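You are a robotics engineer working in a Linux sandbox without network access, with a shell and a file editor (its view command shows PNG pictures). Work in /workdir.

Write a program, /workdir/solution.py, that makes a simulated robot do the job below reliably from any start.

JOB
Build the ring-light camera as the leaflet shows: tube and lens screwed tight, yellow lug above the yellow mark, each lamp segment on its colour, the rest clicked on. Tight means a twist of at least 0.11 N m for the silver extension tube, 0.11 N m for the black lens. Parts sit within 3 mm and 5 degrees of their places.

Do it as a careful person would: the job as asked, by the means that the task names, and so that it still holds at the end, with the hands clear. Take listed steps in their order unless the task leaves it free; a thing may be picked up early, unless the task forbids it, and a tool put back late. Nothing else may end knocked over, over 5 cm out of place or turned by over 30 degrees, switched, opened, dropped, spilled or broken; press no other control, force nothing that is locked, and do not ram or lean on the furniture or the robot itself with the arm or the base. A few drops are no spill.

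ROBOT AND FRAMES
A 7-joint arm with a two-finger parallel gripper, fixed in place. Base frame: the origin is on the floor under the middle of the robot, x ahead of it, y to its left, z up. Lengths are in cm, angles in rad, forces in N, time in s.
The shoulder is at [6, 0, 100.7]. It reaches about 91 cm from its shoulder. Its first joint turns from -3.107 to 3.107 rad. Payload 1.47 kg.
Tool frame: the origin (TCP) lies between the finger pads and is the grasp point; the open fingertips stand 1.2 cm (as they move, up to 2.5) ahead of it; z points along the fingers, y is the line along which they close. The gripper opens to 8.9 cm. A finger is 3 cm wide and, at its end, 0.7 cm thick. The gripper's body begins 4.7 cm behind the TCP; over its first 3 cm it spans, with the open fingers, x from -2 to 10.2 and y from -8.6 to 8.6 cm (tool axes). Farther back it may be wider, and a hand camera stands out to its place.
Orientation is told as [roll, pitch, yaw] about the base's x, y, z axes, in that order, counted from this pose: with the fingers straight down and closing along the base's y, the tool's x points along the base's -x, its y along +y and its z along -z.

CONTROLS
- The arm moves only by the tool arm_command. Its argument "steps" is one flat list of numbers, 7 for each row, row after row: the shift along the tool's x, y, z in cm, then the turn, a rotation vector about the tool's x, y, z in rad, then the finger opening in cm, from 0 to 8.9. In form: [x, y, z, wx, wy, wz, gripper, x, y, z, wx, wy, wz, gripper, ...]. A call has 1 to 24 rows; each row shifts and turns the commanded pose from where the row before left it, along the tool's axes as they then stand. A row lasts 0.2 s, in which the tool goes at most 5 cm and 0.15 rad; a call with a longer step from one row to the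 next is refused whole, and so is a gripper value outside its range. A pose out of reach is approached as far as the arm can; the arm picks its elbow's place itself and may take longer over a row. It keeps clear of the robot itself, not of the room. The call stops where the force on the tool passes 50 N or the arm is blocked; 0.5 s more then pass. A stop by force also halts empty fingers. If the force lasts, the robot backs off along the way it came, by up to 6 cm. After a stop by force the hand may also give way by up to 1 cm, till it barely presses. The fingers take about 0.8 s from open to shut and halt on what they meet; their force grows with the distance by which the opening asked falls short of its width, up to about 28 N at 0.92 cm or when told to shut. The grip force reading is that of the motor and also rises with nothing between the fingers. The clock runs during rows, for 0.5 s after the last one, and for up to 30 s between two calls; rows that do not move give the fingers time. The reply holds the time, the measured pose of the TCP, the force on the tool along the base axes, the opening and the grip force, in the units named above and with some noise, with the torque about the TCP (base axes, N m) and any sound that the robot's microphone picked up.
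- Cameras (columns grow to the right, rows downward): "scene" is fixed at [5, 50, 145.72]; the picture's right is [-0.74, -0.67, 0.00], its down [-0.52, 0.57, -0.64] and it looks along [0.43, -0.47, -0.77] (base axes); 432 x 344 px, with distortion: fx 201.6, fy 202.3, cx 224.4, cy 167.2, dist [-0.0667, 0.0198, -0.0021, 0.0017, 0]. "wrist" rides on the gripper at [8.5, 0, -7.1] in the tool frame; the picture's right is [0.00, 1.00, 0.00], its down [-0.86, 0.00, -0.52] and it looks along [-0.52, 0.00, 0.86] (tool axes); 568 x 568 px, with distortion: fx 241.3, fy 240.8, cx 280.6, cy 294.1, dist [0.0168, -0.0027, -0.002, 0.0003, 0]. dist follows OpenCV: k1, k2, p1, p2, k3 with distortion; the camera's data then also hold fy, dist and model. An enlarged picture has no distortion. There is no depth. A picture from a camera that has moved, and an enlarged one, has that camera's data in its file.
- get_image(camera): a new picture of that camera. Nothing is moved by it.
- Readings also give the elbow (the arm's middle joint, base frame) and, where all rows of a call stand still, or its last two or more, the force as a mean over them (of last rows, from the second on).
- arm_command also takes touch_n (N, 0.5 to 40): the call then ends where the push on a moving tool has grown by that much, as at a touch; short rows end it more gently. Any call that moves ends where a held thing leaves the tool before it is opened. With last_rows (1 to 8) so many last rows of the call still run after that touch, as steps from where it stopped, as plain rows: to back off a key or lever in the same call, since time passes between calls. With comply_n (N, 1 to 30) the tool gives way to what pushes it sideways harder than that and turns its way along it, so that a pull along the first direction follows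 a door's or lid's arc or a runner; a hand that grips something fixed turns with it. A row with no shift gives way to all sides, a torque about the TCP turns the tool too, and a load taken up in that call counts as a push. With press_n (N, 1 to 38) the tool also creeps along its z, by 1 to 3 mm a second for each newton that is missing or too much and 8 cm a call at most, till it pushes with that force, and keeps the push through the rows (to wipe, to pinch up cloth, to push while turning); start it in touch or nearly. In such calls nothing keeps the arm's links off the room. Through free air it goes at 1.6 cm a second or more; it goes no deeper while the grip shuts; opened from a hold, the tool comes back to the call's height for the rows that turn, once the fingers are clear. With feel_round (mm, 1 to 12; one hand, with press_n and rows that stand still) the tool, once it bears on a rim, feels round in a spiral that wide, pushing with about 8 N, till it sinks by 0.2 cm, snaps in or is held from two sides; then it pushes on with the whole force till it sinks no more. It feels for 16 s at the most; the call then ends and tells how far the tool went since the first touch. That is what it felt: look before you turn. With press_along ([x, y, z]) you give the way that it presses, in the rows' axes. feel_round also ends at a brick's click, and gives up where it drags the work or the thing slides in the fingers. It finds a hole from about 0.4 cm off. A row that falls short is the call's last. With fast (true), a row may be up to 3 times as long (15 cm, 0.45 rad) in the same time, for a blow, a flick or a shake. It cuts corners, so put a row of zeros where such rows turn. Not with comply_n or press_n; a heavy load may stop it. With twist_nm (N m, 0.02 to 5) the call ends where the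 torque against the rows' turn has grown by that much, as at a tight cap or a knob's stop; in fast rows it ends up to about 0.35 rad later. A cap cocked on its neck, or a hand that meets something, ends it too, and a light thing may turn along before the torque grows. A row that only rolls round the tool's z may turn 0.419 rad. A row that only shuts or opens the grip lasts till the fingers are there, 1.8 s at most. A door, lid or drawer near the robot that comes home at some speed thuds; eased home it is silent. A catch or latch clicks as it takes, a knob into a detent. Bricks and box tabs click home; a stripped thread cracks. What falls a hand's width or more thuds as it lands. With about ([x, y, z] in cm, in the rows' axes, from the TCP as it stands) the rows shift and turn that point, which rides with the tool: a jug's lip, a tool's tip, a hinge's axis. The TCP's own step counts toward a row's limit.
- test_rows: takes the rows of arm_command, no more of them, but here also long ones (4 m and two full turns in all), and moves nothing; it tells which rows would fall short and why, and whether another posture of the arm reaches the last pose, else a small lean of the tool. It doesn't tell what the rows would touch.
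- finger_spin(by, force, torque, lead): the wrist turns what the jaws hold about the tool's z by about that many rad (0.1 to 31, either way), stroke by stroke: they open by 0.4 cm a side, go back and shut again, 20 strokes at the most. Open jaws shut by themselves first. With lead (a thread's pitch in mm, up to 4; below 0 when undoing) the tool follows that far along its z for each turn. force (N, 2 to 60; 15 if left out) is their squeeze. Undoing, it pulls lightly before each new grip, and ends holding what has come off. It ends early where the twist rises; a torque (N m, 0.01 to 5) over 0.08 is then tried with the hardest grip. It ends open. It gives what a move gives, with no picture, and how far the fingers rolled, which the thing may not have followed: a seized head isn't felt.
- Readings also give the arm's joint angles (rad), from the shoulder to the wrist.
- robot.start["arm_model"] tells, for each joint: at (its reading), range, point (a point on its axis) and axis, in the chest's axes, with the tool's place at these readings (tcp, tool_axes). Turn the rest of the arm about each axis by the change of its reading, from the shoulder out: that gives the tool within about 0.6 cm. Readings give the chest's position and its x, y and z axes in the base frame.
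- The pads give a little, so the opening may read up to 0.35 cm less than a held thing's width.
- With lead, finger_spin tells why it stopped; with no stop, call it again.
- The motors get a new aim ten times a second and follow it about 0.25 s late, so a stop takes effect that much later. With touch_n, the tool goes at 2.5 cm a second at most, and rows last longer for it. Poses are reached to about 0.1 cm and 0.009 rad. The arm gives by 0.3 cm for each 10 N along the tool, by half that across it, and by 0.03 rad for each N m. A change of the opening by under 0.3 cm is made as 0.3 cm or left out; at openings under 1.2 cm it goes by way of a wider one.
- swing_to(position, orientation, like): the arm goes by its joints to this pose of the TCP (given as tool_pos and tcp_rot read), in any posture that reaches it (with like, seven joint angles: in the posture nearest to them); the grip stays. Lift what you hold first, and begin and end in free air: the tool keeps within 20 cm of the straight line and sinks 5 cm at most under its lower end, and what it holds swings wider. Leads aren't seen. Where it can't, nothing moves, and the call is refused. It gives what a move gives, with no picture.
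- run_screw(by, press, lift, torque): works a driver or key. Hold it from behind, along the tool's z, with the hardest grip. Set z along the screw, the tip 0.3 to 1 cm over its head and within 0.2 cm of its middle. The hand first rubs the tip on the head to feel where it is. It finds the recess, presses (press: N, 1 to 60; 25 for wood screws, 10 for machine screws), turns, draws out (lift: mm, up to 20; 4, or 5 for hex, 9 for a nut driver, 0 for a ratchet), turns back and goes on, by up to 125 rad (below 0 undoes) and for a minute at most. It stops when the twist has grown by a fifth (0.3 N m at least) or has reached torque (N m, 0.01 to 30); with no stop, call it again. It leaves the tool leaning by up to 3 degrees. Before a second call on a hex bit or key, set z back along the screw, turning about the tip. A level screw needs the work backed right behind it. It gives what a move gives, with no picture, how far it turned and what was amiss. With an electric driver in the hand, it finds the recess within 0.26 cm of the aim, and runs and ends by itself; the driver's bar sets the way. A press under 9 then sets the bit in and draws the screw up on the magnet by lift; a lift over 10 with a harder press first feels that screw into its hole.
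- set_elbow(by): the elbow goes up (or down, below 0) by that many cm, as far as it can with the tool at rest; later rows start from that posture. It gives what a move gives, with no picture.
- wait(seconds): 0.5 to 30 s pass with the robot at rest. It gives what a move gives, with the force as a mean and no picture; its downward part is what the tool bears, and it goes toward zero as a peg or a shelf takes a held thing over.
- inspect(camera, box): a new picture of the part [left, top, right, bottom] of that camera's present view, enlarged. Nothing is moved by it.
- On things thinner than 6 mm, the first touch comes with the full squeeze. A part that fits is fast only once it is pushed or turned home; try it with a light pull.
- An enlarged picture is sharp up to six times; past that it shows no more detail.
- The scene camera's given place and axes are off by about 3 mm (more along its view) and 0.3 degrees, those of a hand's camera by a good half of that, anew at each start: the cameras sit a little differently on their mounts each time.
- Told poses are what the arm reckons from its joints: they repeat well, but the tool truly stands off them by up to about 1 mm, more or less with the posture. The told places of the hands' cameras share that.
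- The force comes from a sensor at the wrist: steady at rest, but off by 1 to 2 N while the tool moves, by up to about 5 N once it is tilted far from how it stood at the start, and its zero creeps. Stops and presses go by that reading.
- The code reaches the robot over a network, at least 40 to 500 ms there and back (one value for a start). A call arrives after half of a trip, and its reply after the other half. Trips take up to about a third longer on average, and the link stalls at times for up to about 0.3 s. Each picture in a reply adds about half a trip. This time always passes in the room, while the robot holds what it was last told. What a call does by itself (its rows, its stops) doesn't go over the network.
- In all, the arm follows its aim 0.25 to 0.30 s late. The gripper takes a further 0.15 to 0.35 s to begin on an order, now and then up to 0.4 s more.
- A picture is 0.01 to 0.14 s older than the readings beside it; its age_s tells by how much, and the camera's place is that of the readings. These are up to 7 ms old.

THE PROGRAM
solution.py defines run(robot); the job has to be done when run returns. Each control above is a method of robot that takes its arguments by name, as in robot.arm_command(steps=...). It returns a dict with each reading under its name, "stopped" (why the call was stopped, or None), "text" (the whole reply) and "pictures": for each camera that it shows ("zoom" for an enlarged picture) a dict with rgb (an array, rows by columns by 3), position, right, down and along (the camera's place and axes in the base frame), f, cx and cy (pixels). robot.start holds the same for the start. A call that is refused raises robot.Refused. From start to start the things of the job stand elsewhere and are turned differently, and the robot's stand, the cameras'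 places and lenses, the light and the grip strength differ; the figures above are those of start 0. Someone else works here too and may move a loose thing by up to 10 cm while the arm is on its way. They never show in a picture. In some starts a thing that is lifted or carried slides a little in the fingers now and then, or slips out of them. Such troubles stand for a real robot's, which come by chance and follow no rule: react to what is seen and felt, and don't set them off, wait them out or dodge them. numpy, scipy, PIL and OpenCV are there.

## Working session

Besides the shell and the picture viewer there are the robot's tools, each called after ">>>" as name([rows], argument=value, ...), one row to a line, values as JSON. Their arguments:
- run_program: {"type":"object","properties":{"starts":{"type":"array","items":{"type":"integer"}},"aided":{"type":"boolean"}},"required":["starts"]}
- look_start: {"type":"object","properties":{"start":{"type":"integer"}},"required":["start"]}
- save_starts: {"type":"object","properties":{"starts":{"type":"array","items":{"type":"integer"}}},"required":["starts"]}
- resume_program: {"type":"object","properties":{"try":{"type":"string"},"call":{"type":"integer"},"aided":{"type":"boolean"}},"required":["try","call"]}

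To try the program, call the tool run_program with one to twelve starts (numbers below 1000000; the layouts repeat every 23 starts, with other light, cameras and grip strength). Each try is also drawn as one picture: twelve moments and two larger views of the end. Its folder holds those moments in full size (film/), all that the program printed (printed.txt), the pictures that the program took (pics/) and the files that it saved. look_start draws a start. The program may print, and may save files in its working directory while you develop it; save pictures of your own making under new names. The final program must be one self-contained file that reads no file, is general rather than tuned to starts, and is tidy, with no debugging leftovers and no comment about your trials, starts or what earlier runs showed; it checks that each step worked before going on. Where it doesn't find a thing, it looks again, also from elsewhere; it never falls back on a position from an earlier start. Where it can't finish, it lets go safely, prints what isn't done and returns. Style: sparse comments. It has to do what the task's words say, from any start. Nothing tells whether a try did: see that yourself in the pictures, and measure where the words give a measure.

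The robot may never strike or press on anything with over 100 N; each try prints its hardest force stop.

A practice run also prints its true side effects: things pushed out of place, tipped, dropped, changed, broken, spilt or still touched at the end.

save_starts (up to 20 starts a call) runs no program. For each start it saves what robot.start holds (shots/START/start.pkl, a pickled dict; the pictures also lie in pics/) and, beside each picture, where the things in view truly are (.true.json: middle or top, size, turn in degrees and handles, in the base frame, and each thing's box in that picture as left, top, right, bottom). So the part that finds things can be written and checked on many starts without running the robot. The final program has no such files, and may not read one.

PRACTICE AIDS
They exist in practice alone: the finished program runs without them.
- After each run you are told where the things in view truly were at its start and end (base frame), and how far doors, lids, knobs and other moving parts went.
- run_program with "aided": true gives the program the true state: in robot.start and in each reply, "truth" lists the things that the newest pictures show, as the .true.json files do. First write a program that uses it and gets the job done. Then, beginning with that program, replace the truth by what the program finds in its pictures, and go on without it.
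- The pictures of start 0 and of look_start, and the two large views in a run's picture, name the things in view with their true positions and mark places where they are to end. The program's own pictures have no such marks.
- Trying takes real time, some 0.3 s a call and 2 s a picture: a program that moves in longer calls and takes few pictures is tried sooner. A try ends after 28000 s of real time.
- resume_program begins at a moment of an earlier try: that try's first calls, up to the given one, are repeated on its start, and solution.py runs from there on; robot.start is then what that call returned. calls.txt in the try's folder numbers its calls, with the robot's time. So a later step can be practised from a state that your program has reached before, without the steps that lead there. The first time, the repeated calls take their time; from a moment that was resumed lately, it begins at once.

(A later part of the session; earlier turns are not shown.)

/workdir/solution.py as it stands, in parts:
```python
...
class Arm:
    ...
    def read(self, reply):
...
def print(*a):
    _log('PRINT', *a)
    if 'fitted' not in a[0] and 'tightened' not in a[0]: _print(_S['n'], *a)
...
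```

>>> run_program(starts=[96,97,98,99,100,101,102,103,104,105,106,107])

```text
start 96: the program ran to its end; ended at 986 s after 668 calls; force stops 0; side effects: none; picture: runs/054_start96/film.png
truly, at the start (base frame, cm): camera base middle [56.3, 30.0, 75.4], turned 128.0 degrees; ring housing middle [79.6, 12.0, 74.6], turned 76.0 degrees; white lamp segment middle [71.2, -4.1, 74.5], turned -7.0 degrees; blue lamp segment middle [46.0, 23.1, 74.5], turned 67.0 degrees; red lamp segment middle [60.9, 3.6, 74.5], turned -113.0 degrees; green lamp segment middle [48.1, 11.6, 74.5], turned 112.0 degrees; blue camera middle [37.3, 32.4, 76.2], turned 24.0 degrees; silver extension tube middle [26.2, 32.2, 75.2], turned 9.0 degrees; black lens middle [39.2, 20.2, 76.3], turned 141.0 degrees; brass-rimmed filter middle [19.0, 67.3, 74.6], turned 157.0 degrees; pillar middle [40.4, 48.2, 80.9], turned -45.0 degrees; pillar middle [43.9, 44.6, 80.9], turned -45.0 degrees; white diffuser ring middle [9.5, 57.5, 74.8], turned -42.0 degrees; leaflet middle [62.6, 56.9, 87.3], turned -59.0 degrees
truly, at the end (base frame, cm): camera base middle [56.3, 30.0, 75.4], turned 128.0 degrees; ring housing middle [56.3, 30.0, 87.2], turned 128.0 degrees; blue camera middle [56.3, 30.0, 78.0], turned 38.0 degrees; silver extension tube middle [56.3, 30.0, 81.0], turned -2.0 degrees; brass-rimmed filter middle [56.3, 30.0, 86.4], turned 73.0 degrees; pillar middle [51.5, 36.1, 81.9], turned -112.0 degrees; pillar middle [61.1, 23.8, 81.9], turned -172.0 degrees; white diffuser ring middle [56.3, 30.0, 87.8], turned -156.0 degrees
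77 fitting the extension tube: the extension tube is not where it was
668 The ring-light camera is built.
calls 668 t 985.8

start 97: the program ran to its end; ended at 830 s after 599 calls; force stops 0; side effects: none; picture: runs/054_start97/film.png
truly, at the start (base frame, cm): camera base middle [56.5, 19.5, 75.4], turned -54.0 degrees; ring housing middle [78.9, 8.9, 74.6], turned -53.0 degrees; white lamp segment middle [62.1, -8.3, 74.5], turned 43.0 degrees; blue lamp segment middle [66.9, 2.1, 74.5], turned 166.0 degrees; red lamp segment middle [53.9, 1.5, 74.5], turned -88.0 degrees; green lamp segment middle [74.1, -5.2, 74.5], turned 15.0 degrees; blue camera middle [45.9, 13.2, 76.2], turned 42.0 degrees; silver extension tube middle [38.7, 28.1, 75.2], turned -115.0 degrees; black lens middle [37.4, 20.9, 76.3], turned -35.0 degrees; brass-rimmed filter middle [56.7, 37.6, 74.6], turned -10.0 degrees; pillar middle [43.9, 37.6, 80.9], turned -45.0 degrees; pillar middle [47.4, 34.0, 80.9], turned -45.0 degrees; white diffuser ring middle [35.9, 47.8, 74.8], turned -36.0 degrees
truly, at the end (base frame, cm): camera base middle [56.5, 19.5, 75.4], turned -54.0 degrees; ring housing middle [56.6, 19.4, 87.2], turned -53.0 degrees; blue camera middle [56.5, 19.4, 78.0], turned 36.0 degrees; brass-rimmed filter middle [56.5, 19.4, 86.4], turned 116.0 degrees; pillar middle [51.9, 25.7, 81.9], turned -114.0 degrees; pillar middle [61.1, 13.2, 81.9], turned -54.0 degrees; white diffuser ring middle [56.6, 19.4, 87.8], turned -118.0 degrees
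599 The ring-light camera is built.
calls 599 t 830.3

start 98: the program ran to its end; ended at 1178 s after 688 calls; force stops 0; side effects: none; picture: runs/054_start98/film.png
truly, at the start (base frame, cm): camera base middle [59.6, 27.7, 75.4], turned -97.0 degrees; ring housing middle [88.3, 14.5, 74.6], turned -158.0 degrees; white lamp segment middle [65.6, -3.8, 74.5], turned -53.0 degrees; blue lamp segment middle [48.6, 14.3, 74.5], turned -20.0 degrees; red lamp segment middle [82.5, -6.2, 74.5], turned -93.0 degrees; green lamp segment middle [66.4, 10.1, 74.5], turned -123.0 degrees; blue camera middle [33.2, 44.6, 76.2], turned 122.0 degrees; black lens middle [30.1, 30.2, 76.3], turned -70.0 degrees; brass-rimmed filter middle [24.2, 53.2, 74.6], turned -141.0 degrees; pillar middle [43.9, 44.6, 80.9], turned -45.0 degrees; pillar middle [47.4, 41.1, 80.9], turned -45.0 degrees; white diffuser ring middle [36.9, 57.3, 74.8], turned 134.0 degrees
truly, at the end (base frame, cm): camera base middle [59.5, 27.7, 75.4], turned -97.0 degrees; ring housing middle [59.5, 27.8, 87.2], turned -97.0 degrees; blue camera middle [59.5, 27.7, 78.0], turned 83.0 degrees; black lens middle [59.5, 27.7, 84.1], turned -103.0 degrees; brass-rimmed filter middle [59.5, 27.7, 86.4], turned -178.0 degrees; pillar middle [58.6, 20.0, 81.9], turned -45.0 degrees; pillar middle [60.4, 35.5, 81.9], turned 22.0 degrees; white diffuser ring middle [59.5, 27.8, 87.8], turned 129.0 degrees
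40 fitting the camera: it slipped out of the fingers
371 fitting the first pillar: it slipped out of the fingers
688 The ring-light camera is built.
calls 688 t 1178.0

start 99: the program ran to its end; ended at 1044 s after 750 calls; force stops 0; side effects: none; picture: runs/054_start99/film.png
truly, at the start (base frame, cm): camera base middle [70.5, 33.4, 75.4], turned -46.0 degrees; ring housing middle [85.5, 14.9, 74.6], turned -47.0 degrees; white lamp segment middle [53.2, 26.7, 74.5], turned 84.0 degrees; blue lamp segment middle [71.9, 12.1, 74.5], turned 73.0 degrees; red lamp segment middle [76.7, -2.0, 74.5], turned -57.0 degrees; green lamp segment middle [63.3, 8.5, 74.5], turned 93.0 degrees; blue camera middle [58.7, 19.6, 76.2], turned -177.0 degrees; silver extension tube middle [37.3, 31.6, 75.2], turned -93.0 degrees; black lens middle [29.6, 43.2, 76.3], turned 149.0 degrees; brass-rimmed filter middle [28.5, 62.3, 74.6], turned -35.0 degrees; pillar middle [54.5, 48.2, 80.9], turned -45.0 degrees; pillar middle [58.0, 44.6, 80.9], turned -45.0 degrees; white diffuser ring middle [47.1, 39.0, 74.8], turned -42.0 degrees
truly, at the end (base frame, cm): camera base middle [63.7, 28.6, 75.4], turned -46.0 degrees; ring housing middle [63.8, 28.7, 87.2], turned -46.0 degrees; blue camera middle [63.7, 28.7, 78.0], turned -136.0 degrees; brass-rimmed filter middle [63.7, 28.7, 86.4], turned -51.0 degrees; pillar middle [58.3, 34.3, 81.9], turned -106.0 degrees; pillar middle [69.1, 23.0, 81.9], turned -46.0 degrees; white diffuser ring middle [63.8, 28.7, 87.8], turned -59.0 degrees
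156 fitting the extension tube: the extension tube is not where it was
750 The ring-light camera is built.
calls 750 t 1043.8

start 100: the program ran to its end; ended at 1062 s after 707 calls; force stops 0; side effects: none; picture: runs/054_start100/film.png
truly, at the start (base frame, cm): camera base middle [59.0, 21.1, 75.4], turned -42.0 degrees; ring housing middle [87.9, 4.4, 74.6], turned 113.0 degrees; white lamp segment middle [85.0, -12.4, 74.5], turned -156.0 degrees; blue lamp segment middle [55.4, 3.8, 74.5], turned 46.0 degrees; red lamp segment middle [63.9, -4.9, 74.5], turned 137.0 degrees; green lamp segment middle [71.2, -8.9, 74.5], turned -77.0 degrees; blue camera middle [49.2, 14.3, 76.2], turned -108.0 degrees; silver extension tube middle [41.7, 31.9, 75.2], turned -2.0 degrees; black lens middle [26.0, 38.0, 76.3], turned 128.0 degrees; brass-rimmed filter middle [37.6, 23.7, 74.6], turned 22.0 degrees; pillar middle [43.9, 37.6, 80.9], turned -45.0 degrees; pillar middle [47.4, 34.0, 80.9], turned -45.0 degrees; white diffuser ring middle [35.0, 47.2, 74.8], turned 5.0 degrees
truly, at the end (base frame, cm): camera base middle [59.0, 21.1, 75.4], turned -42.0 degrees; ring housing middle [59.0, 21.1, 87.2], turned -42.0 degrees; blue camera middle [59.0, 21.1, 78.0], turned -132.0 degrees; silver extension tube middle [59.0, 21.1, 81.0], turned 124.0 degrees; black lens middle [59.0, 21.1, 84.1], turned 90.0 degrees; brass-rimmed filter middle [59.0, 21.1, 86.4], turned 10.0 degrees; pillar middle [53.2, 26.3, 81.9], turned -102.0 degrees; pillar middle [64.8, 15.9, 81.9], turned -42.0 degrees; white diffuser ring middle [59.0, 21.1, 87.8], turned -66.0 degrees
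707 The ring-light camera is built.
calls 707 t 1061.7

start 101: the program ran to its end; ended at 891 s after 627 calls; force stops 0; side effects: none; picture: runs/054_start101/film.png
truly, at the start (base frame, cm): camera base middle [56.2, 19.9, 75.4], turned 140.0 degrees; ring housing middle [77.9, 10.1, 74.6], turned -55.0 degrees; white lamp segment middle [40.4, 30.5, 74.5], turned 145.0 degrees; blue lamp segment middle [65.5, -0.1, 74.5], turned 15.0 degrees; red lamp segment middle [59.3, 36.8, 74.5], turned 178.0 degrees; green lamp segment middle [47.6, 9.0, 74.5], turned -126.0 degrees; blue camera middle [21.7, 45.3, 76.2], turned 113.0 degrees; silver extension tube middle [31.2, 35.8, 75.2], turned -108.0 degrees; black lens middle [31.0, 26.6, 76.3], turned 133.0 degrees; brass-rimmed filter middle [34.9, 41.2, 74.6], turned 56.0 degrees; pillar middle [43.9, 44.6, 80.9], turned -45.0 degrees; pillar middle [47.4, 41.1, 80.9], turned -45.0 degrees; white diffuser ring middle [57.8, 62.2, 74.8], turned 172.0 degrees; leaflet middle [83.6, 40.3, 87.3], turned -51.0 degrees
truly, at the end (base frame, cm): camera base middle [56.2, 19.9, 75.4], turned 140.0 degrees; ring housing middle [56.2, 19.9, 87.2], turned 140.0 degrees; blue camera middle [56.2, 19.9, 78.0], turned 50.0 degrees; brass-rimmed filter middle [56.2, 19.9, 86.4], turned 15.0 degrees; pillar middle [50.2, 24.9, 81.9], turned -100.0 degrees; pillar middle [62.1, 14.8, 81.9], turned -40.0 degrees; white diffuser ring middle [56.2, 19.9, 87.8], turned -78.0 degrees
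627 The ring-light camera is built.
calls 627 t 891.2

start 102: the program ran to its end; ended at 938 s after 645 calls; force stops 0; side effects: none; picture: runs/054_start102/film.png
truly, at the start (base frame, cm): camera base middle [60.8, 20.4, 75.4], turned -45.0 degrees; ring housing middle [82.3, 3.2, 74.6], turned -38.0 degrees; white lamp segment middle [56.4, 4.7, 74.5], turned 49.0 degrees; blue lamp segment middle [69.3, -5.2, 74.5], turned 95.0 degrees; red lamp segment middle [83.9, -14.5, 74.5], turned -148.0 degrees; green lamp segment middle [71.7, -19.9, 74.5], turned 21.0 degrees; blue camera middle [49.2, 8.0, 76.2], turned 42.0 degrees; silver extension tube middle [41.4, 41.3, 75.2], turned 110.0 degrees; black lens middle [52.2, 38.9, 76.3], turned 176.0 degrees; brass-rimmed filter middle [43.8, 14.8, 74.6], turned -119.0 degrees; pillar middle [47.4, 34.0, 80.9], turned -45.0 degrees; pillar middle [51.0, 30.5, 80.9], turned -45.0 degrees; white diffuser ring middle [29.5, 51.4, 74.8], turned -106.0 degrees
truly, at the end (base frame, cm): camera base middle [60.8, 20.4, 75.4], turned -45.0 degrees; ring housing middle [60.8, 20.5, 87.2], turned -45.0 degrees; brass-rimmed filter middle [60.8, 20.4, 86.4], turned -135.0 degrees; pillar middle [55.3, 26.0, 81.9], turned -105.0 degrees; pillar middle [66.3, 14.9, 81.9], turned -48.0 degrees; white diffuser ring middle [60.8, 20.5, 87.8], turned 148.0 degrees
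643 The ring-light camera is built.
calls 643 t 937.6

start 103: the program ran to its end; ended at 1093 s after 732 calls; force stops 0; side effects: none; picture: runs/054_start103/film.png
truly, at the start (base frame, cm): camera base middle [71.3, 26.1, 75.4], turned 72.0 degrees; ring housing middle [88.5, 13.5, 74.6], turned -44.0 degrees; white lamp segment middle [62.6, 9.2, 74.5], turned 33.0 degrees; blue lamp segment middle [68.7, -0.5, 74.5], turned 76.0 degrees; red lamp segment middle [85.6, -2.4, 74.5], turned 171.0 degrees; green lamp segment middle [75.7, 6.1, 74.5], turned 106.0 degrees; blue camera middle [64.9, 42.0, 76.2], turned -162.0 degrees; silver extension tube middle [45.6, 43.9, 75.2], turned 133.0 degrees; black lens middle [56.0, 18.9, 76.3], turned -61.0 degrees; brass-rimmed filter middle [22.1, 44.5, 74.6], turned -93.0 degrees; pillar middle [54.5, 41.1, 80.9], turned -45.0 degrees; pillar middle [58.0, 37.6, 80.9], turned -45.0 degrees; white diffuser ring middle [37.7, 53.8, 74.8], turned 147.0 degrees
truly, at the end (base frame, cm): camera base middle [67.0, 19.3, 75.4], turned 72.0 degrees; ring housing middle [66.9, 19.3, 87.2], turned 72.0 degrees; blue camera middle [66.9, 19.3, 78.0], turned 72.0 degrees; brass-rimmed filter middle [66.9, 19.3, 86.4], turned -141.0 degrees; pillar middle [64.6, 11.9, 81.9], turned -48.0 degrees; pillar middle [69.3, 26.7, 81.9], turned 10.0 degrees; white diffuser ring middle [66.9, 19.3, 87.8], turned 129.0 degrees
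591 fitting the red lamp segment: the fingers missed it
732 The ring-light camera is built.
calls 732 t 1093.0

start 104: the program ran to its end; ended at 1129 s after 779 calls; force stops 0; side effects: none; picture: runs/054_start104/film.png
truly, at the start (base frame, cm): camera base middle [67.2, 30.1, 75.4], turned 131.0 degrees; ring housing middle [81.5, 7.5, 74.6], turned -51.0 degrees; white lamp segment middle [66.4, 16.5, 74.5], turned 44.0 degrees; blue lamp segment middle [49.5, 24.6, 74.5], turned 51.0 degrees; red lamp segment middle [77.1, -7.1, 74.5], turned -160.0 degrees; green lamp segment middle [66.8, -3.9, 74.5], turned -79.0 degrees; blue camera middle [43.5, 14.8, 76.2], turned -67.0 degrees; silver extension tube middle [43.0, 48.7, 75.2], turned 137.0 degrees; black lens middle [61.3, 10.9, 76.3], turned -80.0 degrees; brass-rimmed filter middle [25.1, 49.8, 74.6], turned -84.0 degrees; pillar middle [47.4, 41.1, 80.9], turned -45.0 degrees; pillar middle [51.0, 37.6, 80.9], turned -45.0 degrees; white diffuser ring middle [28.8, 32.9, 74.8], turned 137.0 degrees
truly, at the end (base frame, cm): camera base middle [64.3, 28.3, 75.4], turned 131.0 degrees; ring housing middle [64.3, 28.3, 87.2], turned 131.0 degrees; blue camera middle [64.3, 28.3, 78.0], turned -50.0 degrees; brass-rimmed filter middle [64.3, 28.3, 86.4], turned -133.0 degrees; pillar middle [59.2, 34.2, 81.9], turned -109.0 degrees; pillar middle [69.4, 22.4, 81.9], turned -49.0 degrees; white diffuser ring middle [64.3, 28.3, 87.8], turned 25.0 degrees
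124 fitting the extension tube: the extension tube is not where it was
595 fitting the white lamp segment: it doesn't go into its seat
779 The ring-light camera is built.
calls 779 t 1129.4

start 105: the program ran to its end; ended at 1091 s after 651 calls; force stops 0; side effects: none; picture: runs/054_start105/film.png
truly, at the start (base frame, cm): camera base middle [63.5, 34.4, 75.4], turned -138.0 degrees; ring housing middle [85.3, 17.3, 74.6], turned -42.0 degrees; white lamp segment middle [42.6, 22.9, 74.5], turned 47.0 degrees; blue lamp segment middle [53.5, 43.1, 74.5], turned -107.0 degrees; red lamp segment middle [76.5, -0.5, 74.5], turned -85.0 degrees; green lamp segment middle [43.8, 37.3, 74.5], turned 87.0 degrees; blue camera middle [57.3, 15.4, 76.2], turned 37.0 degrees; silver extension tube middle [33.2, 49.1, 75.2], turned -159.0 degrees; black lens middle [33.1, 33.2, 76.3], turned -143.0 degrees; brass-rimmed filter middle [36.6, 43.4, 74.6], turned 123.0 degrees; pillar middle [43.9, 51.7, 80.9], turned -45.0 degrees; pillar middle [47.4, 48.2, 80.9], turned -45.0 degrees; white diffuser ring middle [29.6, 63.8, 74.8], turned -12.0 degrees
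truly, at the end (base frame, cm): camera base middle [61.6, 33.2, 75.4], turned -138.0 degrees; ring housing middle [61.6, 33.2, 87.2], turned -138.0 degrees; blue camera middle [61.6, 33.2, 78.0], turned 42.0 degrees; silver extension tube middle [61.6, 33.2, 81.0], turned 124.0 degrees; brass-rimmed filter middle [61.6, 33.2, 86.4], turned 74.0 degrees; pillar middle [55.8, 28.0, 81.9], turned -48.0 degrees; pillar middle [67.5, 38.4, 81.9], turned -108.0 degrees; white diffuser ring middle [61.6, 33.2, 87.8], turned -91.0 degrees
651 The ring-light camera is built.
calls 651 t 1091.2

start 106: the program ran to its end; ended at 871 s after 659 calls; force stops 0; side effects: none; picture: runs/054_start106/film.png
truly, at the start (base frame, cm): camera base middle [51.3, 31.9, 75.4], turned 134.0 degrees; ring housing middle [71.1, 17.4, 74.6], turned -72.0 degrees; white lamp segment middle [36.8, 16.7, 74.5], turned 63.0 degrees; blue lamp segment middle [54.4, -2.4, 74.5], turned -78.0 degrees; red lamp segment middle [44.5, 5.3, 74.5], turned 57.0 degrees; green lamp segment middle [67.4, -10.6, 74.5], turned -48.0 degrees; blue camera middle [41.8, 56.8, 76.2], turned 32.0 degrees; silver extension tube middle [43.9, 23.2, 75.2], turned -10.0 degrees; black lens middle [13.2, 46.5, 76.3], turned 27.0 degrees; brass-rimmed filter middle [23.8, 34.6, 74.6], turned 105.0 degrees; pillar middle [36.8, 44.6, 80.9], turned -45.0 degrees; pillar middle [40.4, 41.1, 80.9], turned -45.0 degrees; white diffuser ring middle [23.8, 52.4, 74.8], turned 142.0 degrees; leaflet middle [64.6, 54.1, 87.3], turned -45.0 degrees
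truly, at the end (base frame, cm): camera base middle [51.3, 31.9, 75.4], turned 134.0 degrees; ring housing middle [51.3, 31.9, 87.2], turned 134.0 degrees; blue camera middle [51.3, 31.9, 78.0], turned -136.0 degrees; brass-rimmed filter middle [51.3, 31.9, 86.4], turned 89.0 degrees; pillar middle [45.9, 37.5, 81.9], turned -117.0 degrees; pillar middle [56.7, 26.3, 81.9], turned -166.0 degrees; white diffuser ring middle [51.3, 31.9, 87.8], turned 35.0 degrees
437 fitting the ring housing: it slipped out of the fingers
659 The ring-light camera is built.
calls 659 t 871.2

start 107: the program ran to its end; ended at 836 s after 616 calls; force stops 0; side effects: none; picture: runs/054_start107/film.png
truly, at the start (base frame, cm): camera base middle [40.5, 22.9, 75.4], turned 40.0 degrees; ring housing middle [72.1, 15.5, 74.6], turned -78.0 degrees; white lamp segment middle [60.4, 26.7, 74.5], turned 170.0 degrees; blue lamp segment middle [27.8, 40.5, 74.5], turned -107.0 degrees; red lamp segment middle [52.4, -0.4, 74.5], turned -68.0 degrees; green lamp segment middle [74.3, -6.7, 74.5], turned 124.0 degrees; blue camera middle [41.0, 53.9, 76.2], turned -20.0 degrees; silver extension tube middle [55.2, 43.5, 75.2], turned 28.0 degrees; black lens middle [18.2, 36.3, 76.3], turned -134.0 degrees; brass-rimmed filter middle [18.2, 48.1, 74.6], turned 178.0 degrees; pillar middle [36.8, 44.6, 80.9], turned -45.0 degrees; pillar middle [40.4, 41.1, 80.9], turned -45.0 degrees; white diffuser ring middle [27.3, 62.1, 74.8], turned -63.0 degrees
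truly, at the end (base frame, cm): camera base middle [40.5, 22.9, 75.4], turned 40.0 degrees; ring housing middle [40.5, 22.8, 87.2], turned 40.0 degrees; blue camera middle [40.4, 22.8, 78.0], turned -51.0 degrees; brass-rimmed filter middle [40.4, 22.8, 86.4], turned 128.0 degrees; pillar middle [34.5, 17.9, 81.9], turned -51.0 degrees; pillar middle [46.5, 27.8, 81.9], turned -110.0 degrees; white diffuser ring middle [40.5, 22.8, 87.8], turned -144.0 degrees
616 The ring-light camera is built.
calls 616 t 836.2
```

```bash
cd /workdir; ls; ls dev src 2>/dev/null; cat dev/build.sh; cd dev; timeout 300 python sm.py 054 | tail -60
```

```text
__pycache__
dev
old
pics
runs
shots
solution.py
src
start0
dev:
a.png
b.png
build.sh
c.png
common.py
debug.py
dims.py
e1.py
e10.py
e11.py
e12.py
e2.py
e3.py
e4.py
e5.py
e6.py
e7.py
e8.py
e9.py
ed.py
exp2.py
exp_arm.py
fl.py
hand.py
layouts.py
lg.sh
lib0.py
logmos.py
mock.py
mos.py
ov.py
pic.py
res.py
rl.sh
rv.py
sm.py
state.py
stats.py
t1.py
t10.py
t11.py
t12.py
t13.py
t14.py
t15.py
t2.py
t3.py
t4.py
t5.py
t6.py
t7.py
t8.py
t9.py
x1.py
x2.py
x3.py
x4.py
x5.py
x6.py

src:
a_geometry.py
b_shapes.py
c_parts.py
d_fit.py
e_arm.py
f_space.py
g_worker.py
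h_job.py
cd /workdir; if [ "$1" = clean ]; then cat src/*.py > solution.py; else cat src/*.py dev/debug.py $1 > solution.py; fi; python -m py_compile solution.py; wc -l solution.py
100 ['0.19', '0.18'] {'snap': 5} F 3 23 -1 Tz 19 miss [] 0.39 check TUBE
101 ['0.19', '0.18'] {'snap': 6, 'pop': 1} F 3 23 -2 Tz 22 miss [] 0.71 measure HOUS
102 ['0.20', '0.18'] {'snap': 6, 'pop': 1} F 4 23 -2 Tz 20 miss [] 0.61 measure_hold SEGM
103 ['0.20', '0.19'] {'snap': 7, 'pop': 2} F 19 23 -2 Tz 24 miss [] 0.73 measure HOUS
104 ['0.19', '0.20'] {'snap': 6, 'pop': 1} F 14 20 -2 Tz 19 miss ['white l', 'white l', 'white l', 'white l'] 0.0 measure TUBE
105 ['0.19', '0.20'] {'snap': 7, 'pop': 2} F 14 24 -3 Tz 20 miss [] 0.71 measure PILL
106 ['0.18', '0.19'] {'snap': 5} F 3 23 -2 Tz 18 miss ['second '] 0.64 measure_hold PILL
107 ['0.18', '0.19'] {'snap': 8, 'pop': 3} F 3 23 -1 Tz 19 miss ['diffuse'] 0.48 check TUBE
96 ['0.18', '0.19'] {'snap': 7, 'pop': 2} F 4 23 -1 Tz 19 miss [] 0.0 measure TUBE
97 ['0.18', '0.18'] {'snap': 6, 'pop': 1} F 3 23 -2 Tz 19 miss [] 0.71 measure_hold PILL
98 ['0.20', '0.19'] {'snap': 5} F 3 23 -1 Tz 20 miss [] 0.65 measure HOUS
99 ['0.19', '0.19'] {'snap': 7, 'pop': 2} F 13 24 -2 Tz 52 miss [] 0.03 measure TUBE
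```

View /tmp/a.png

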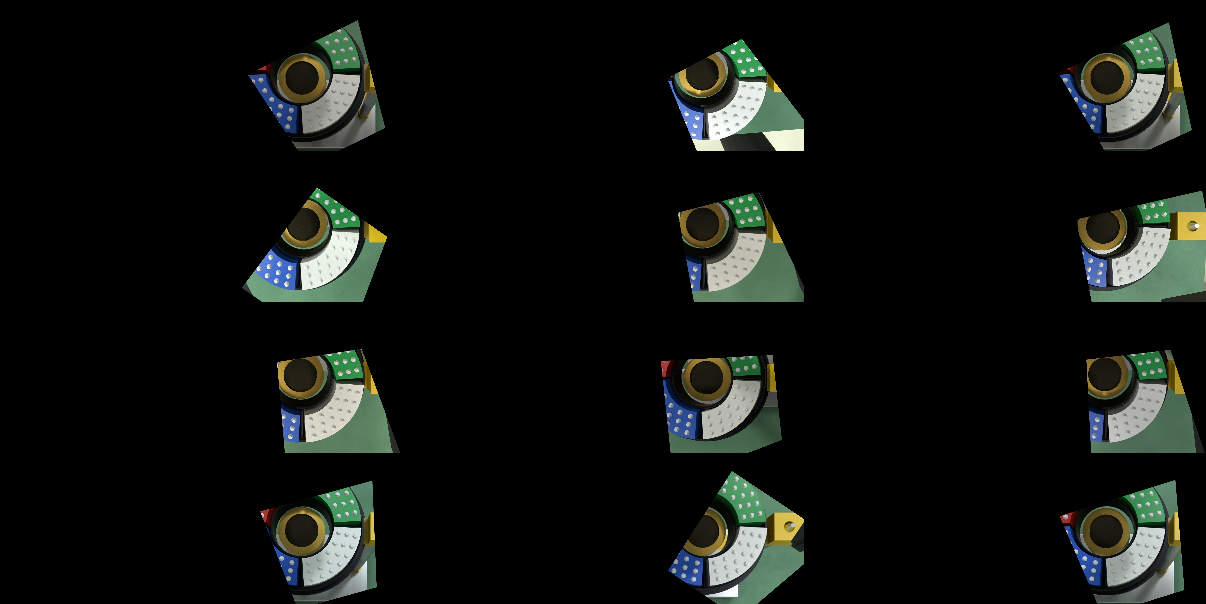

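```bash
cd /workdir; sh dev/build.sh clean; python -m pyflakes solution.py 2>&1 | head; python - <<'E'
import ast,re
s=open('solution.py').read()
t=ast.parse(s)
names=set()
for n in ast.walk(t):
    if isinstance(n,(ast.FunctionDef,ast.ClassDef)): names.add(n.name)
for n in t.body:
    if isinstance(n,ast.Assign):
        for x in n.targets:
            for y in ast.walk(x):
                if isinstance(y,ast.Name): names.add(y.id)
for n in sorted(names):
    if len(re.findall(r'\b'+n+r'\b',s))<2: print('unused',n)
print(max(len(l) for l in s.splitlines()))
E
grep -n "open(\|truth\|debug\|import " solution.py
```

```text
1769 solution.py
python3.13: No module named pyflakes
unused run
120
1:from collections import namedtuple
2:from functools import cached_property, lru_cache
3:from itertools import islice, permutations, product
5:import cv2
6:import numpy as np
7:from scipy.spatial.transform import Rotation
946:def wide_open(grip):
1064:            cost = self.strain(tool, wide_open(grip), part) + 20 * (1 - bite) + 0.6 * grip.width * (not grip.fits)
1108:                spots = ((sum(self.easiest(part, [spot], hold, wide_open(plan.grip))[1] for hold in holds), spot)
1363:        arm.fingers(wide_open(plan.grip))
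1635:            arm.fingers(wide_open(grip))
```

```bash
cd /workdir; cat dev/sm.py; ls runs | tail -15; ls runs/$(ls runs | tail -1)
```

```text
import sys,glob,re,collections
from ov import *
ims=[]
for d in sorted(glob.glob(f'/workdir/runs/{sys.argv[1]}_start*')):
    L=open(d+'/log.txt').read();W=np.array([[int(x) for x in m.split()] for m in re.findall(r'W \[([^\]]*)\]',L)])
    heard=collections.Counter(re.findall(r'HEARD (.*?) (?:STOP|$)',L,re.M))
    q=sorted((float(c),a[:12],b[:4]) for a,b,c in re.findall(r'FIT (\w+) (\w+) .* q ([\d.]+)',L))
    print(d.split('start')[1],re.findall(r'tightened to ([\d.]+)',L),dict(heard),'F',np.abs(W[:,:2]).max(),W[:,2].max(),W[:,2].min(),'Tz',np.abs(W[:,5]).max(),'miss',[m[:7] for m in re.findall(r'sink (.*) False',L)],*q[0])
    R=Run(d.split('/')[-1].replace('start',''));hs=[f for f in R.S['fits'] if f['shape']=='HOUSING' and f['who']=='check'];ss=[f for f in R.S['fits'] if f['shape']=='SEGMENT' and f['who']=='check']
    if hs and ss:
        g=ground_grid((0,0),9.5,.8,.095)
        for n in (min(i for i in R.looks if i>hs[-1]['n']),ss[-1]['n']):
            v=R.view(n);ims.append(sample(v.rgb,v.project(carry(hs[-1]['pose'],g)))[25:-25,:,::-1].astype(np.uint8))
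ims+=[ims[0]*0]*(-len(ims)%6);cv2.imwrite('/tmp/a.png',np.vstack([np.hstack(ims[i:i+6]) for i in range(0,len(ims),6)]))
051_start72
052_start74
053_start74
054_start100
054_start101
054_start102
054_start103
054_start104
054_start105
054_start106
054_start107
054_start96
054_start97
054_start98
054_start99
calls.txt
film
film.png
log.pkl
log.txt
pics
printed.txt
solution.py
```

```bash
cd /workdir; cat src/h_job.py
```

```text
# ---------------------------------------------------------------- the job

SEATED, TIGHT, ENOUGH = 5.5, 17.5, 14.0
CAMERA_TOP = 5.4

# A part, its seat on the support, how it is fastened, how far over the seat its foot meets the rim and comes to rest,
# and the opening with which the fingertips bear on its top.
Step = namedtuple("Step", "part support seat fastening rim rest push")


class Builder(Worker):
    def __init__(self, robot):
        super().__init__(robot)
        self.fitted, self.faults, self.pockets, self.pops_mended = [], [], {}, 0

    def steps(self):
        kit, base = self.kit, self.kit.base
        yield Step(kit.camera, base, flat(0, 0, 1.8), "click", 0.8, 0.15, 2.3)
        yield Step(kit.tube, base, flat(0, 0, 5.8), "screw", 0.45, 0.42, None)
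        yield Step(kit.lens, base, flat(0, 0, 7.8), "screw", 0.45, 0.42, None)
        yield Step(kit.filter, base, flat(0, 0, 11.8), "click", 0.6, 0.15, 3.4)
        far_post_first = sorted((-POST_X, POST_X), key=lambda x: -reach_to(carry(base.pose, (x, 0, 0))))
        for pillar, x in zip(kit.pillars, far_post_first):
            yield Step(pillar, base, flat(x, 0, 1.7), "click", 1.1, 0.15, 0.0)
        yield Step(kit.housing, base, flat(0, 0, 12.6), None, 1.5, 0.3, None)
        self.persist("reading the housing's colours", self.read_pockets)
        for colour, angle in self.pockets.items():
            seat = flat(0, 0, 0.4, angle) @ flat(-ARC_X, 0, 0)
            yield Step(kit.segments[colour], kit.housing, seat, None, 0.7, 0.25, None)
        yield Step(kit.diffuser, kit.housing, flat(0, 0, 0.4), "click", 1.1, 0.3, 7.0)

    def read_pockets(self):
        housing, colours = self.kit.housing, list(self.kit.segments)
        self.travel(self.vantage(housing.pose[:3, 3]))
        view = self.eye.look()
        patches = [carry(housing.pose, arc(4.3, 0.4, 0, a - 0.3, a + 0.3)[:, :3]) for a in POCKETS]
        shares = [{colour: sample(view.paints[colour], view.project(patch)).mean() for colour in colours}
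                  for patch in patches]
        order = max(permutations(colours), key=lambda order: sum(map(dict.get, shares, order)))
        if sorted(map(dict.get, shares, order))[1] < 0.3:
            raise Setback("they don't show")
        self.pockets = dict(zip(order, POCKETS))

    def seats(self, step, lift=0.0):
        turns = np.arange(0, 2 * PI - 0.01, step.part.rest.period or PI / 6)
        return [step.support.pose @ step.seat @ flat(0, 0, lift, turn) for turn in turns]

    def in_seat(self, step, pose, lift):
        off, period = inverse(self.seats(step)[0]) @ pose, step.part.rest.period
        return (length(off[:2, 3]) < 0.25 and -0.28 < off[2, 3] < lift + 0.28
                and max(tilt_of(off), period and abs(wrap(yaw_of(off), period))) < 0.07)

    def fetch(self, step):
        """Take the part in a grip from which it can be fitted, unless it has fallen into its seat."""
        part = step.part
        for _ in range(9):
            self.find(part)
            if part.astray and self.in_seat(step, part.pose, step.rest):
                part.astray = False
                return part.put(part.pose, step.support)
            goals = self.seats(step, step.rest + 0.1)
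            plan = self.space.plan(part, self.space.pickups(part, part.pose, to_fit=True), goals)
            if plan.grip:
                if part is self.kit.diffuser and part in self.kit.on_bench():
                    self.check_loose_parts()
                self.grasp(part, plan)
                return self.arm.rise(2.5, pace=0.7)
            self.set_aside(part, goals)
        raise Lost(f"no grip suits the {part.name}")

    def offer(self, step):
        """Lower the held part until it rests in its seat, looking again whenever it stops short."""
        arm, part = self.arm, step.part
        for attempt in range(4):
            index, strain = self.space.easiest(part, self.seats(step, step.rest + 0.3), part.place, arm.opening + 0.9)
            if strain == np.inf:
                self.unload()
                raise Setback("it has shifted too far in the fingers")
            hover = within_reach(self.seats(step, step.rim + 2 + part.shape.height / 8)[index] @ inverse(part.place))
            if length(arm.way_to(hover)) > 0.3:
                self.travel(hover)
            self.measure(step.support)
            if not self.measure_hold(part):
                raise Setback("it sits askew in the fingers")
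            seat = self.seats(step)[index]
            above = shifted(seat, (step.rim + 0.35) * UP + 0.1 * (attempt > 1) * level(2.5 * attempt))
            if not arm.glide(above @ inverse(part.place), touch_n=5):
                arm.trim(above @ inverse(part.place), part.place[:3, 3], 0.025, 12)
                arm.tare()
                if self.sink(part, seat[2, 3] + step.rest):
                    return
            arm.rise(step.rim + 1.0, pace=0.5)
        raise Setback("it doesn't go into its seat")

    def sink(self, part, height):
        arm = self.arm
        for force in (4, 7, 0):
            if arm.load[2] < 2.5:
                arm.rise(height - part.pose[2, 3] - 0.5, pace=0.12, touch_n=2.5)
            if part.pose[2, 3] < height + 0.15:
                return part.pose[2, 3] > height - 0.45
            arm.bear(force, part.pose[:3, 3])
        return False

    def lacks_click(self, step):
        return self.arm.snaps - self.arm.pops < sum(each.fastening == "click" for each in [*self.fitted, step])

    def press(self, step, point, forces):
        for force in forces:
            if self.lacks_click(step) and (force < 16 or self.arm.load[2] > 3):
                self.arm.bear(force, point)
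        self.arm.bear(0, point)

    def push_top(self, step, pushed, turn):
        """Press on a part's top with the fingertips."""
        arm, part = self.arm, pushed.part
        top = carry(self.seats(pushed)[0], part.shape.height * UP)
        axes = [tool_axes(yaw_of(arm.pose) + yaw, lean) for yaw in circle(12) for lean in LEANS[:3]]
        tools = [frame(top - fingertip(pushed.push) * each[:, 2], each) for each in axes]
        tool = min(tools, key=lambda tool: self.space.strain(shifted(tool, 0.3 * UP), pushed.push, part)
                   + 0.5 * abs(abs(posture(tool)[0][6] - arm.angles[6]) - turn))
        if length(arm.way_to(tool) * [1, 1, 0, 1, 1, 1]) > 0.5:
            self.travel(shifted(tool, 2.5 * UP))
        arm.fingers(pushed.push)
        arm.glide(shifted(tool, UP))
        arm.tare()
        arm.rise(-1.4, pace=0.15, touch_n=2.5)
        self.press(step, top, (8, 15, 21, 26, 30, 34))
        arm.rise(2.2)

    def push_corners(self, step):
        """A camera that has popped loose is drawn up by what is screwed on it, then pushed home by its corners."""
        arm, base = self.arm, self.kit.base
        heading = bearing(base.middle) + wrap(yaw_of(base.pose) + PI / 4 - bearing(base.middle), PI / 2)
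        tool = inverse(base.pose) @ frame(carry(base.pose, (CAMERA_TOP + fingertip(4.3)) * UP), tool_axes(heading))
        self.travel(shifted(base.pose @ tool, 9 * UP))
        arm.fingers(5.2)
        self.measure(base)
        above = shifted(base.pose @ tool, 0.9 * UP)
        if arm.glide(above, pace=0.4, touch_n=4):
            raise Setback("the fingers met something")
        arm.trim(above)
        arm.tare()
        arm.fingers(0)
        arm.rise(0.45, pace=0.1, touch_n=7)
        arm.fingers(4.3)
        arm.rise(-2, pace=0.15, touch_n=2.5)
        self.press(step, base.middle, (8, 15, 21, 25, 28))
        arm.fingers(5.2)
        arm.rise(9, pace=0.7)

    def secure(self, step):
        """Press until each click fit has been heard to snap, and again where one has popped."""
        for turn in (0, 0, 1):
            if self.lacks_click(step) and step.fastening == "click":
                self.push_top(step, step, turn)
            for earlier in reversed(self.fitted):
                if self.lacks_click(step) and self.arm.pops > self.pops_mended:
                    if earlier.part in self.kit.pillars:
                        self.push_top(step, earlier, turn)
                    elif earlier.part is self.kit.camera and step.fastening == "screw":
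                        self.push_corners(step)
        while self.lacks_click(step) and self.arm.pops > self.pops_mended:
            self.faults.append("pushing home a click fit that popped loose")
            self.arm.pops -= 1
        if self.lacks_click(step):
            raise Misfit("no click was heard")
        self.pops_mended = self.arm.pops

    def screw(self, step):
        """Turn it down in strokes with a light grip that gives way to side forces, then tighten it."""
        arm, grip = self.arm, step.part.rest.grips[0]
        tcp = carry(self.seats(step)[0], (grip.low + fingertip(grip.width) + 0.3) * UP)
        if length(arm.pose[:3, 3] - tcp) > 1.5:
            self.travel(frame(tcp + 5 * UP, tool_axes(bearing(tcp))))
            arm.fingers(wide_open(grip))
            arm.rise(-5, pace=0.4, touch_n=5)
        for _ in range(7):
            arm.roll(tcp, -2.6 - arm.angles[6])
            arm.tare()
            arm.fingers(grip.width + 0.1)
            arm.fingers(grip.width - 0.4)
            if abs(arm.opening - grip.width) > 0.25:
                step.part.astray = True
                raise Misfit("it is not on its thread")
            while arm.angles[6] < 2.0 and arm.load[5] < SEATED:
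                tcp += 0.025 * (arm.load[:3] - UP)
                arm.roll(tcp, 0.4)
            twist = self.tighten() if arm.load[5] >= SEATED else 0.0
            arm.fingers(grip.width + 1.0)
            if twist - arm.load[5] > ENOUGH:
                print(f"{step.part.name}: tightened to {(twist - arm.load[5]) / 100:.2f} N m")
                return self.withdraw(step.part)
        raise Misfit("the thread doesn't take")

    def tighten(self):
        arm = self.arm
        arm.fingers(0)
        for _ in range(12):
            if arm.load[5] < TIGHT:
                arm.rows([(0, 0, 0, 0, 0, 0.03), STILL, STILL])
        twist = arm.load[5]
        arm.bear(0, arm.pose[:3, 3])
        return twist

    def check(self, step, lift=0.0):
        """See that the part lies in its seat, or by lift over it where it has yet to be pressed home."""
        part, spin = step.part, min(step.part.rest.period, 0.03)
        for turn in (1.2, -1.2, None):
            seat = min(self.seats(step, lift), key=lambda seat: abs(wrap(yaw_of(seat) - yaw_of(part.pose))))
            part.put(seat, step.support)
            slack = np.array([0.2, 0.2, 0.2, 0.03, 0.03, spin])
            view = self.look_at(part)
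            pose, share = hunt(view, part.shape, seat, slack, 5 * slack, seat)
            if share > 0.5 and self.in_seat(step, way_round([view], part.shape, pose), lift):
                return
            if turn:
                top = carry(seat, part.shape.height * UP)
                self.travel(frame(top + 6 * UP, tool_axes(bearing(top) + turn)))
                self.measure(step.support)
        part.astray = bool(lift) or not step.fastening
        raise (Misfit if part.astray else Setback)("it doesn't sit in its place")

    def check_loose_parts(self):
        """Before the diffuser hides them, see that the segments and the housing have stayed in their seats."""
        middle = self.kit.housing.middle
        self.arm.fingers(OPEN)
        self.travel(frame(middle + 7 * UP, tool_axes(bearing(middle))))
        for step in [step for step in reversed(self.fitted) if not step.fastening]:
            self.fitted.remove(step)
            self.persist(f"checking the {step.part.name}", self.fit, step, [self.place, self.secure])

    def place(self, step):
        part = step.part
        if not self.cargo:
            self.fetch(step)
        if self.cargo:
            self.offer(step)
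            if part in self.kit.pillars:
                self.press(step, part.pose[:3, 3], (8, 15, 21, 25))
            self.release(part, step.support)
            if step.fastening != "screw":
                self.withdraw(part)
            if step.fastening == "click" and self.lacks_click(step):
                self.check(step, step.rest)

    def fit(self, step, done):
        if step.support.astray:
            step.support.astray, self.kit.base.astray = False, True
            self.find(self.kit.base)
        try:
            for stage in [self.place, *[self.screw] * (step.fastening == "screw"), self.secure, self.check][len(done):]:
                stage(step)
                done.append(stage)
        except Misfit:
            done.clear()
            raise
        self.fitted.append(step)

    def recover(self):
        arm, part = self.arm, self.cargo
        if part and not arm.least_opening:
            part.put(self.space.fallen(part))
            part.astray = True
        if not self.cargo:
            arm.fingers(min(arm.opening + 1.25, OPEN))
        arm.glide(within_reach(shifted(arm.pose, np.clip(CEILING - arm.pose[2, 3], 0, 4) * UP)), pace=0.7)

    def persist(self, what, action, *arguments):
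        for attempt in range(8):
            try:
                if attempt:
                    self.recover()
                if self.cargo and self.cargo not in self.kit.pillars:
                    self.unload()
                return action(*arguments)
            except (Setback, self.arm.robot.Refused) as setback:
                print(f"{what}: {setback}")
        raise Lost(f"{what} failed again and again")

    def build(self):
        self.arm.rise(SHOULDER[2] + 6 - self.arm.pose[2, 3])
        self.persist("looking round", self.survey, SURVEYS[0])
        self.persist("checking the camera", self.calibrate)
        self.persist("drawing the base near", self.draw_base_near)
        for step in self.steps():
            self.persist(f"fitting the {step.part.name}", self.fit, step, [])
            print(f"{step.part.name}: fitted")

    def stand_clear(self):
        self.recover()
        if self.cargo:
            self.unload()
        heading = bearing(self.arm.pose[:3, 3])
        self.travel(frame(SHOULDER + 38 * level(heading) + 6 * UP, tool_axes(heading, 0.3)))

    def left_to_do(self):
        done = [self.kit.base, self.kit.holder] + [step.part for step in self.fitted]
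        return self.faults + [f"fitting the {part.name}" for part in self.kit.parts if part not in done]


def run(robot):
    builder = Builder(robot)
    for stage in (builder.build, lambda: builder.persist("standing clear", builder.stand_clear)):
        try:
            stage()
        except Lost as reason:
            print(f"Stopped: {reason}.")
    left = builder.left_to_do()
    print(f"Not done: {', '.join(left)}." if left else "The ring-light camera is built.")
```

```bash
cd /workdir/dev; python - <<'E'
s=open('sm.py').read()
s=s.replace("    if hs and ss:\n","    if hs and ss:\n        hs=[f for f in hs if f['n']<ss[0]['n']]\n")
open('sm.py','w').write(s)
E
timeout 300 python sm.py 054 >/dev/null; cd ..; cp solution.py old/solution_clean_055.py; grep -c "" solution.py
```

```text
1769
```

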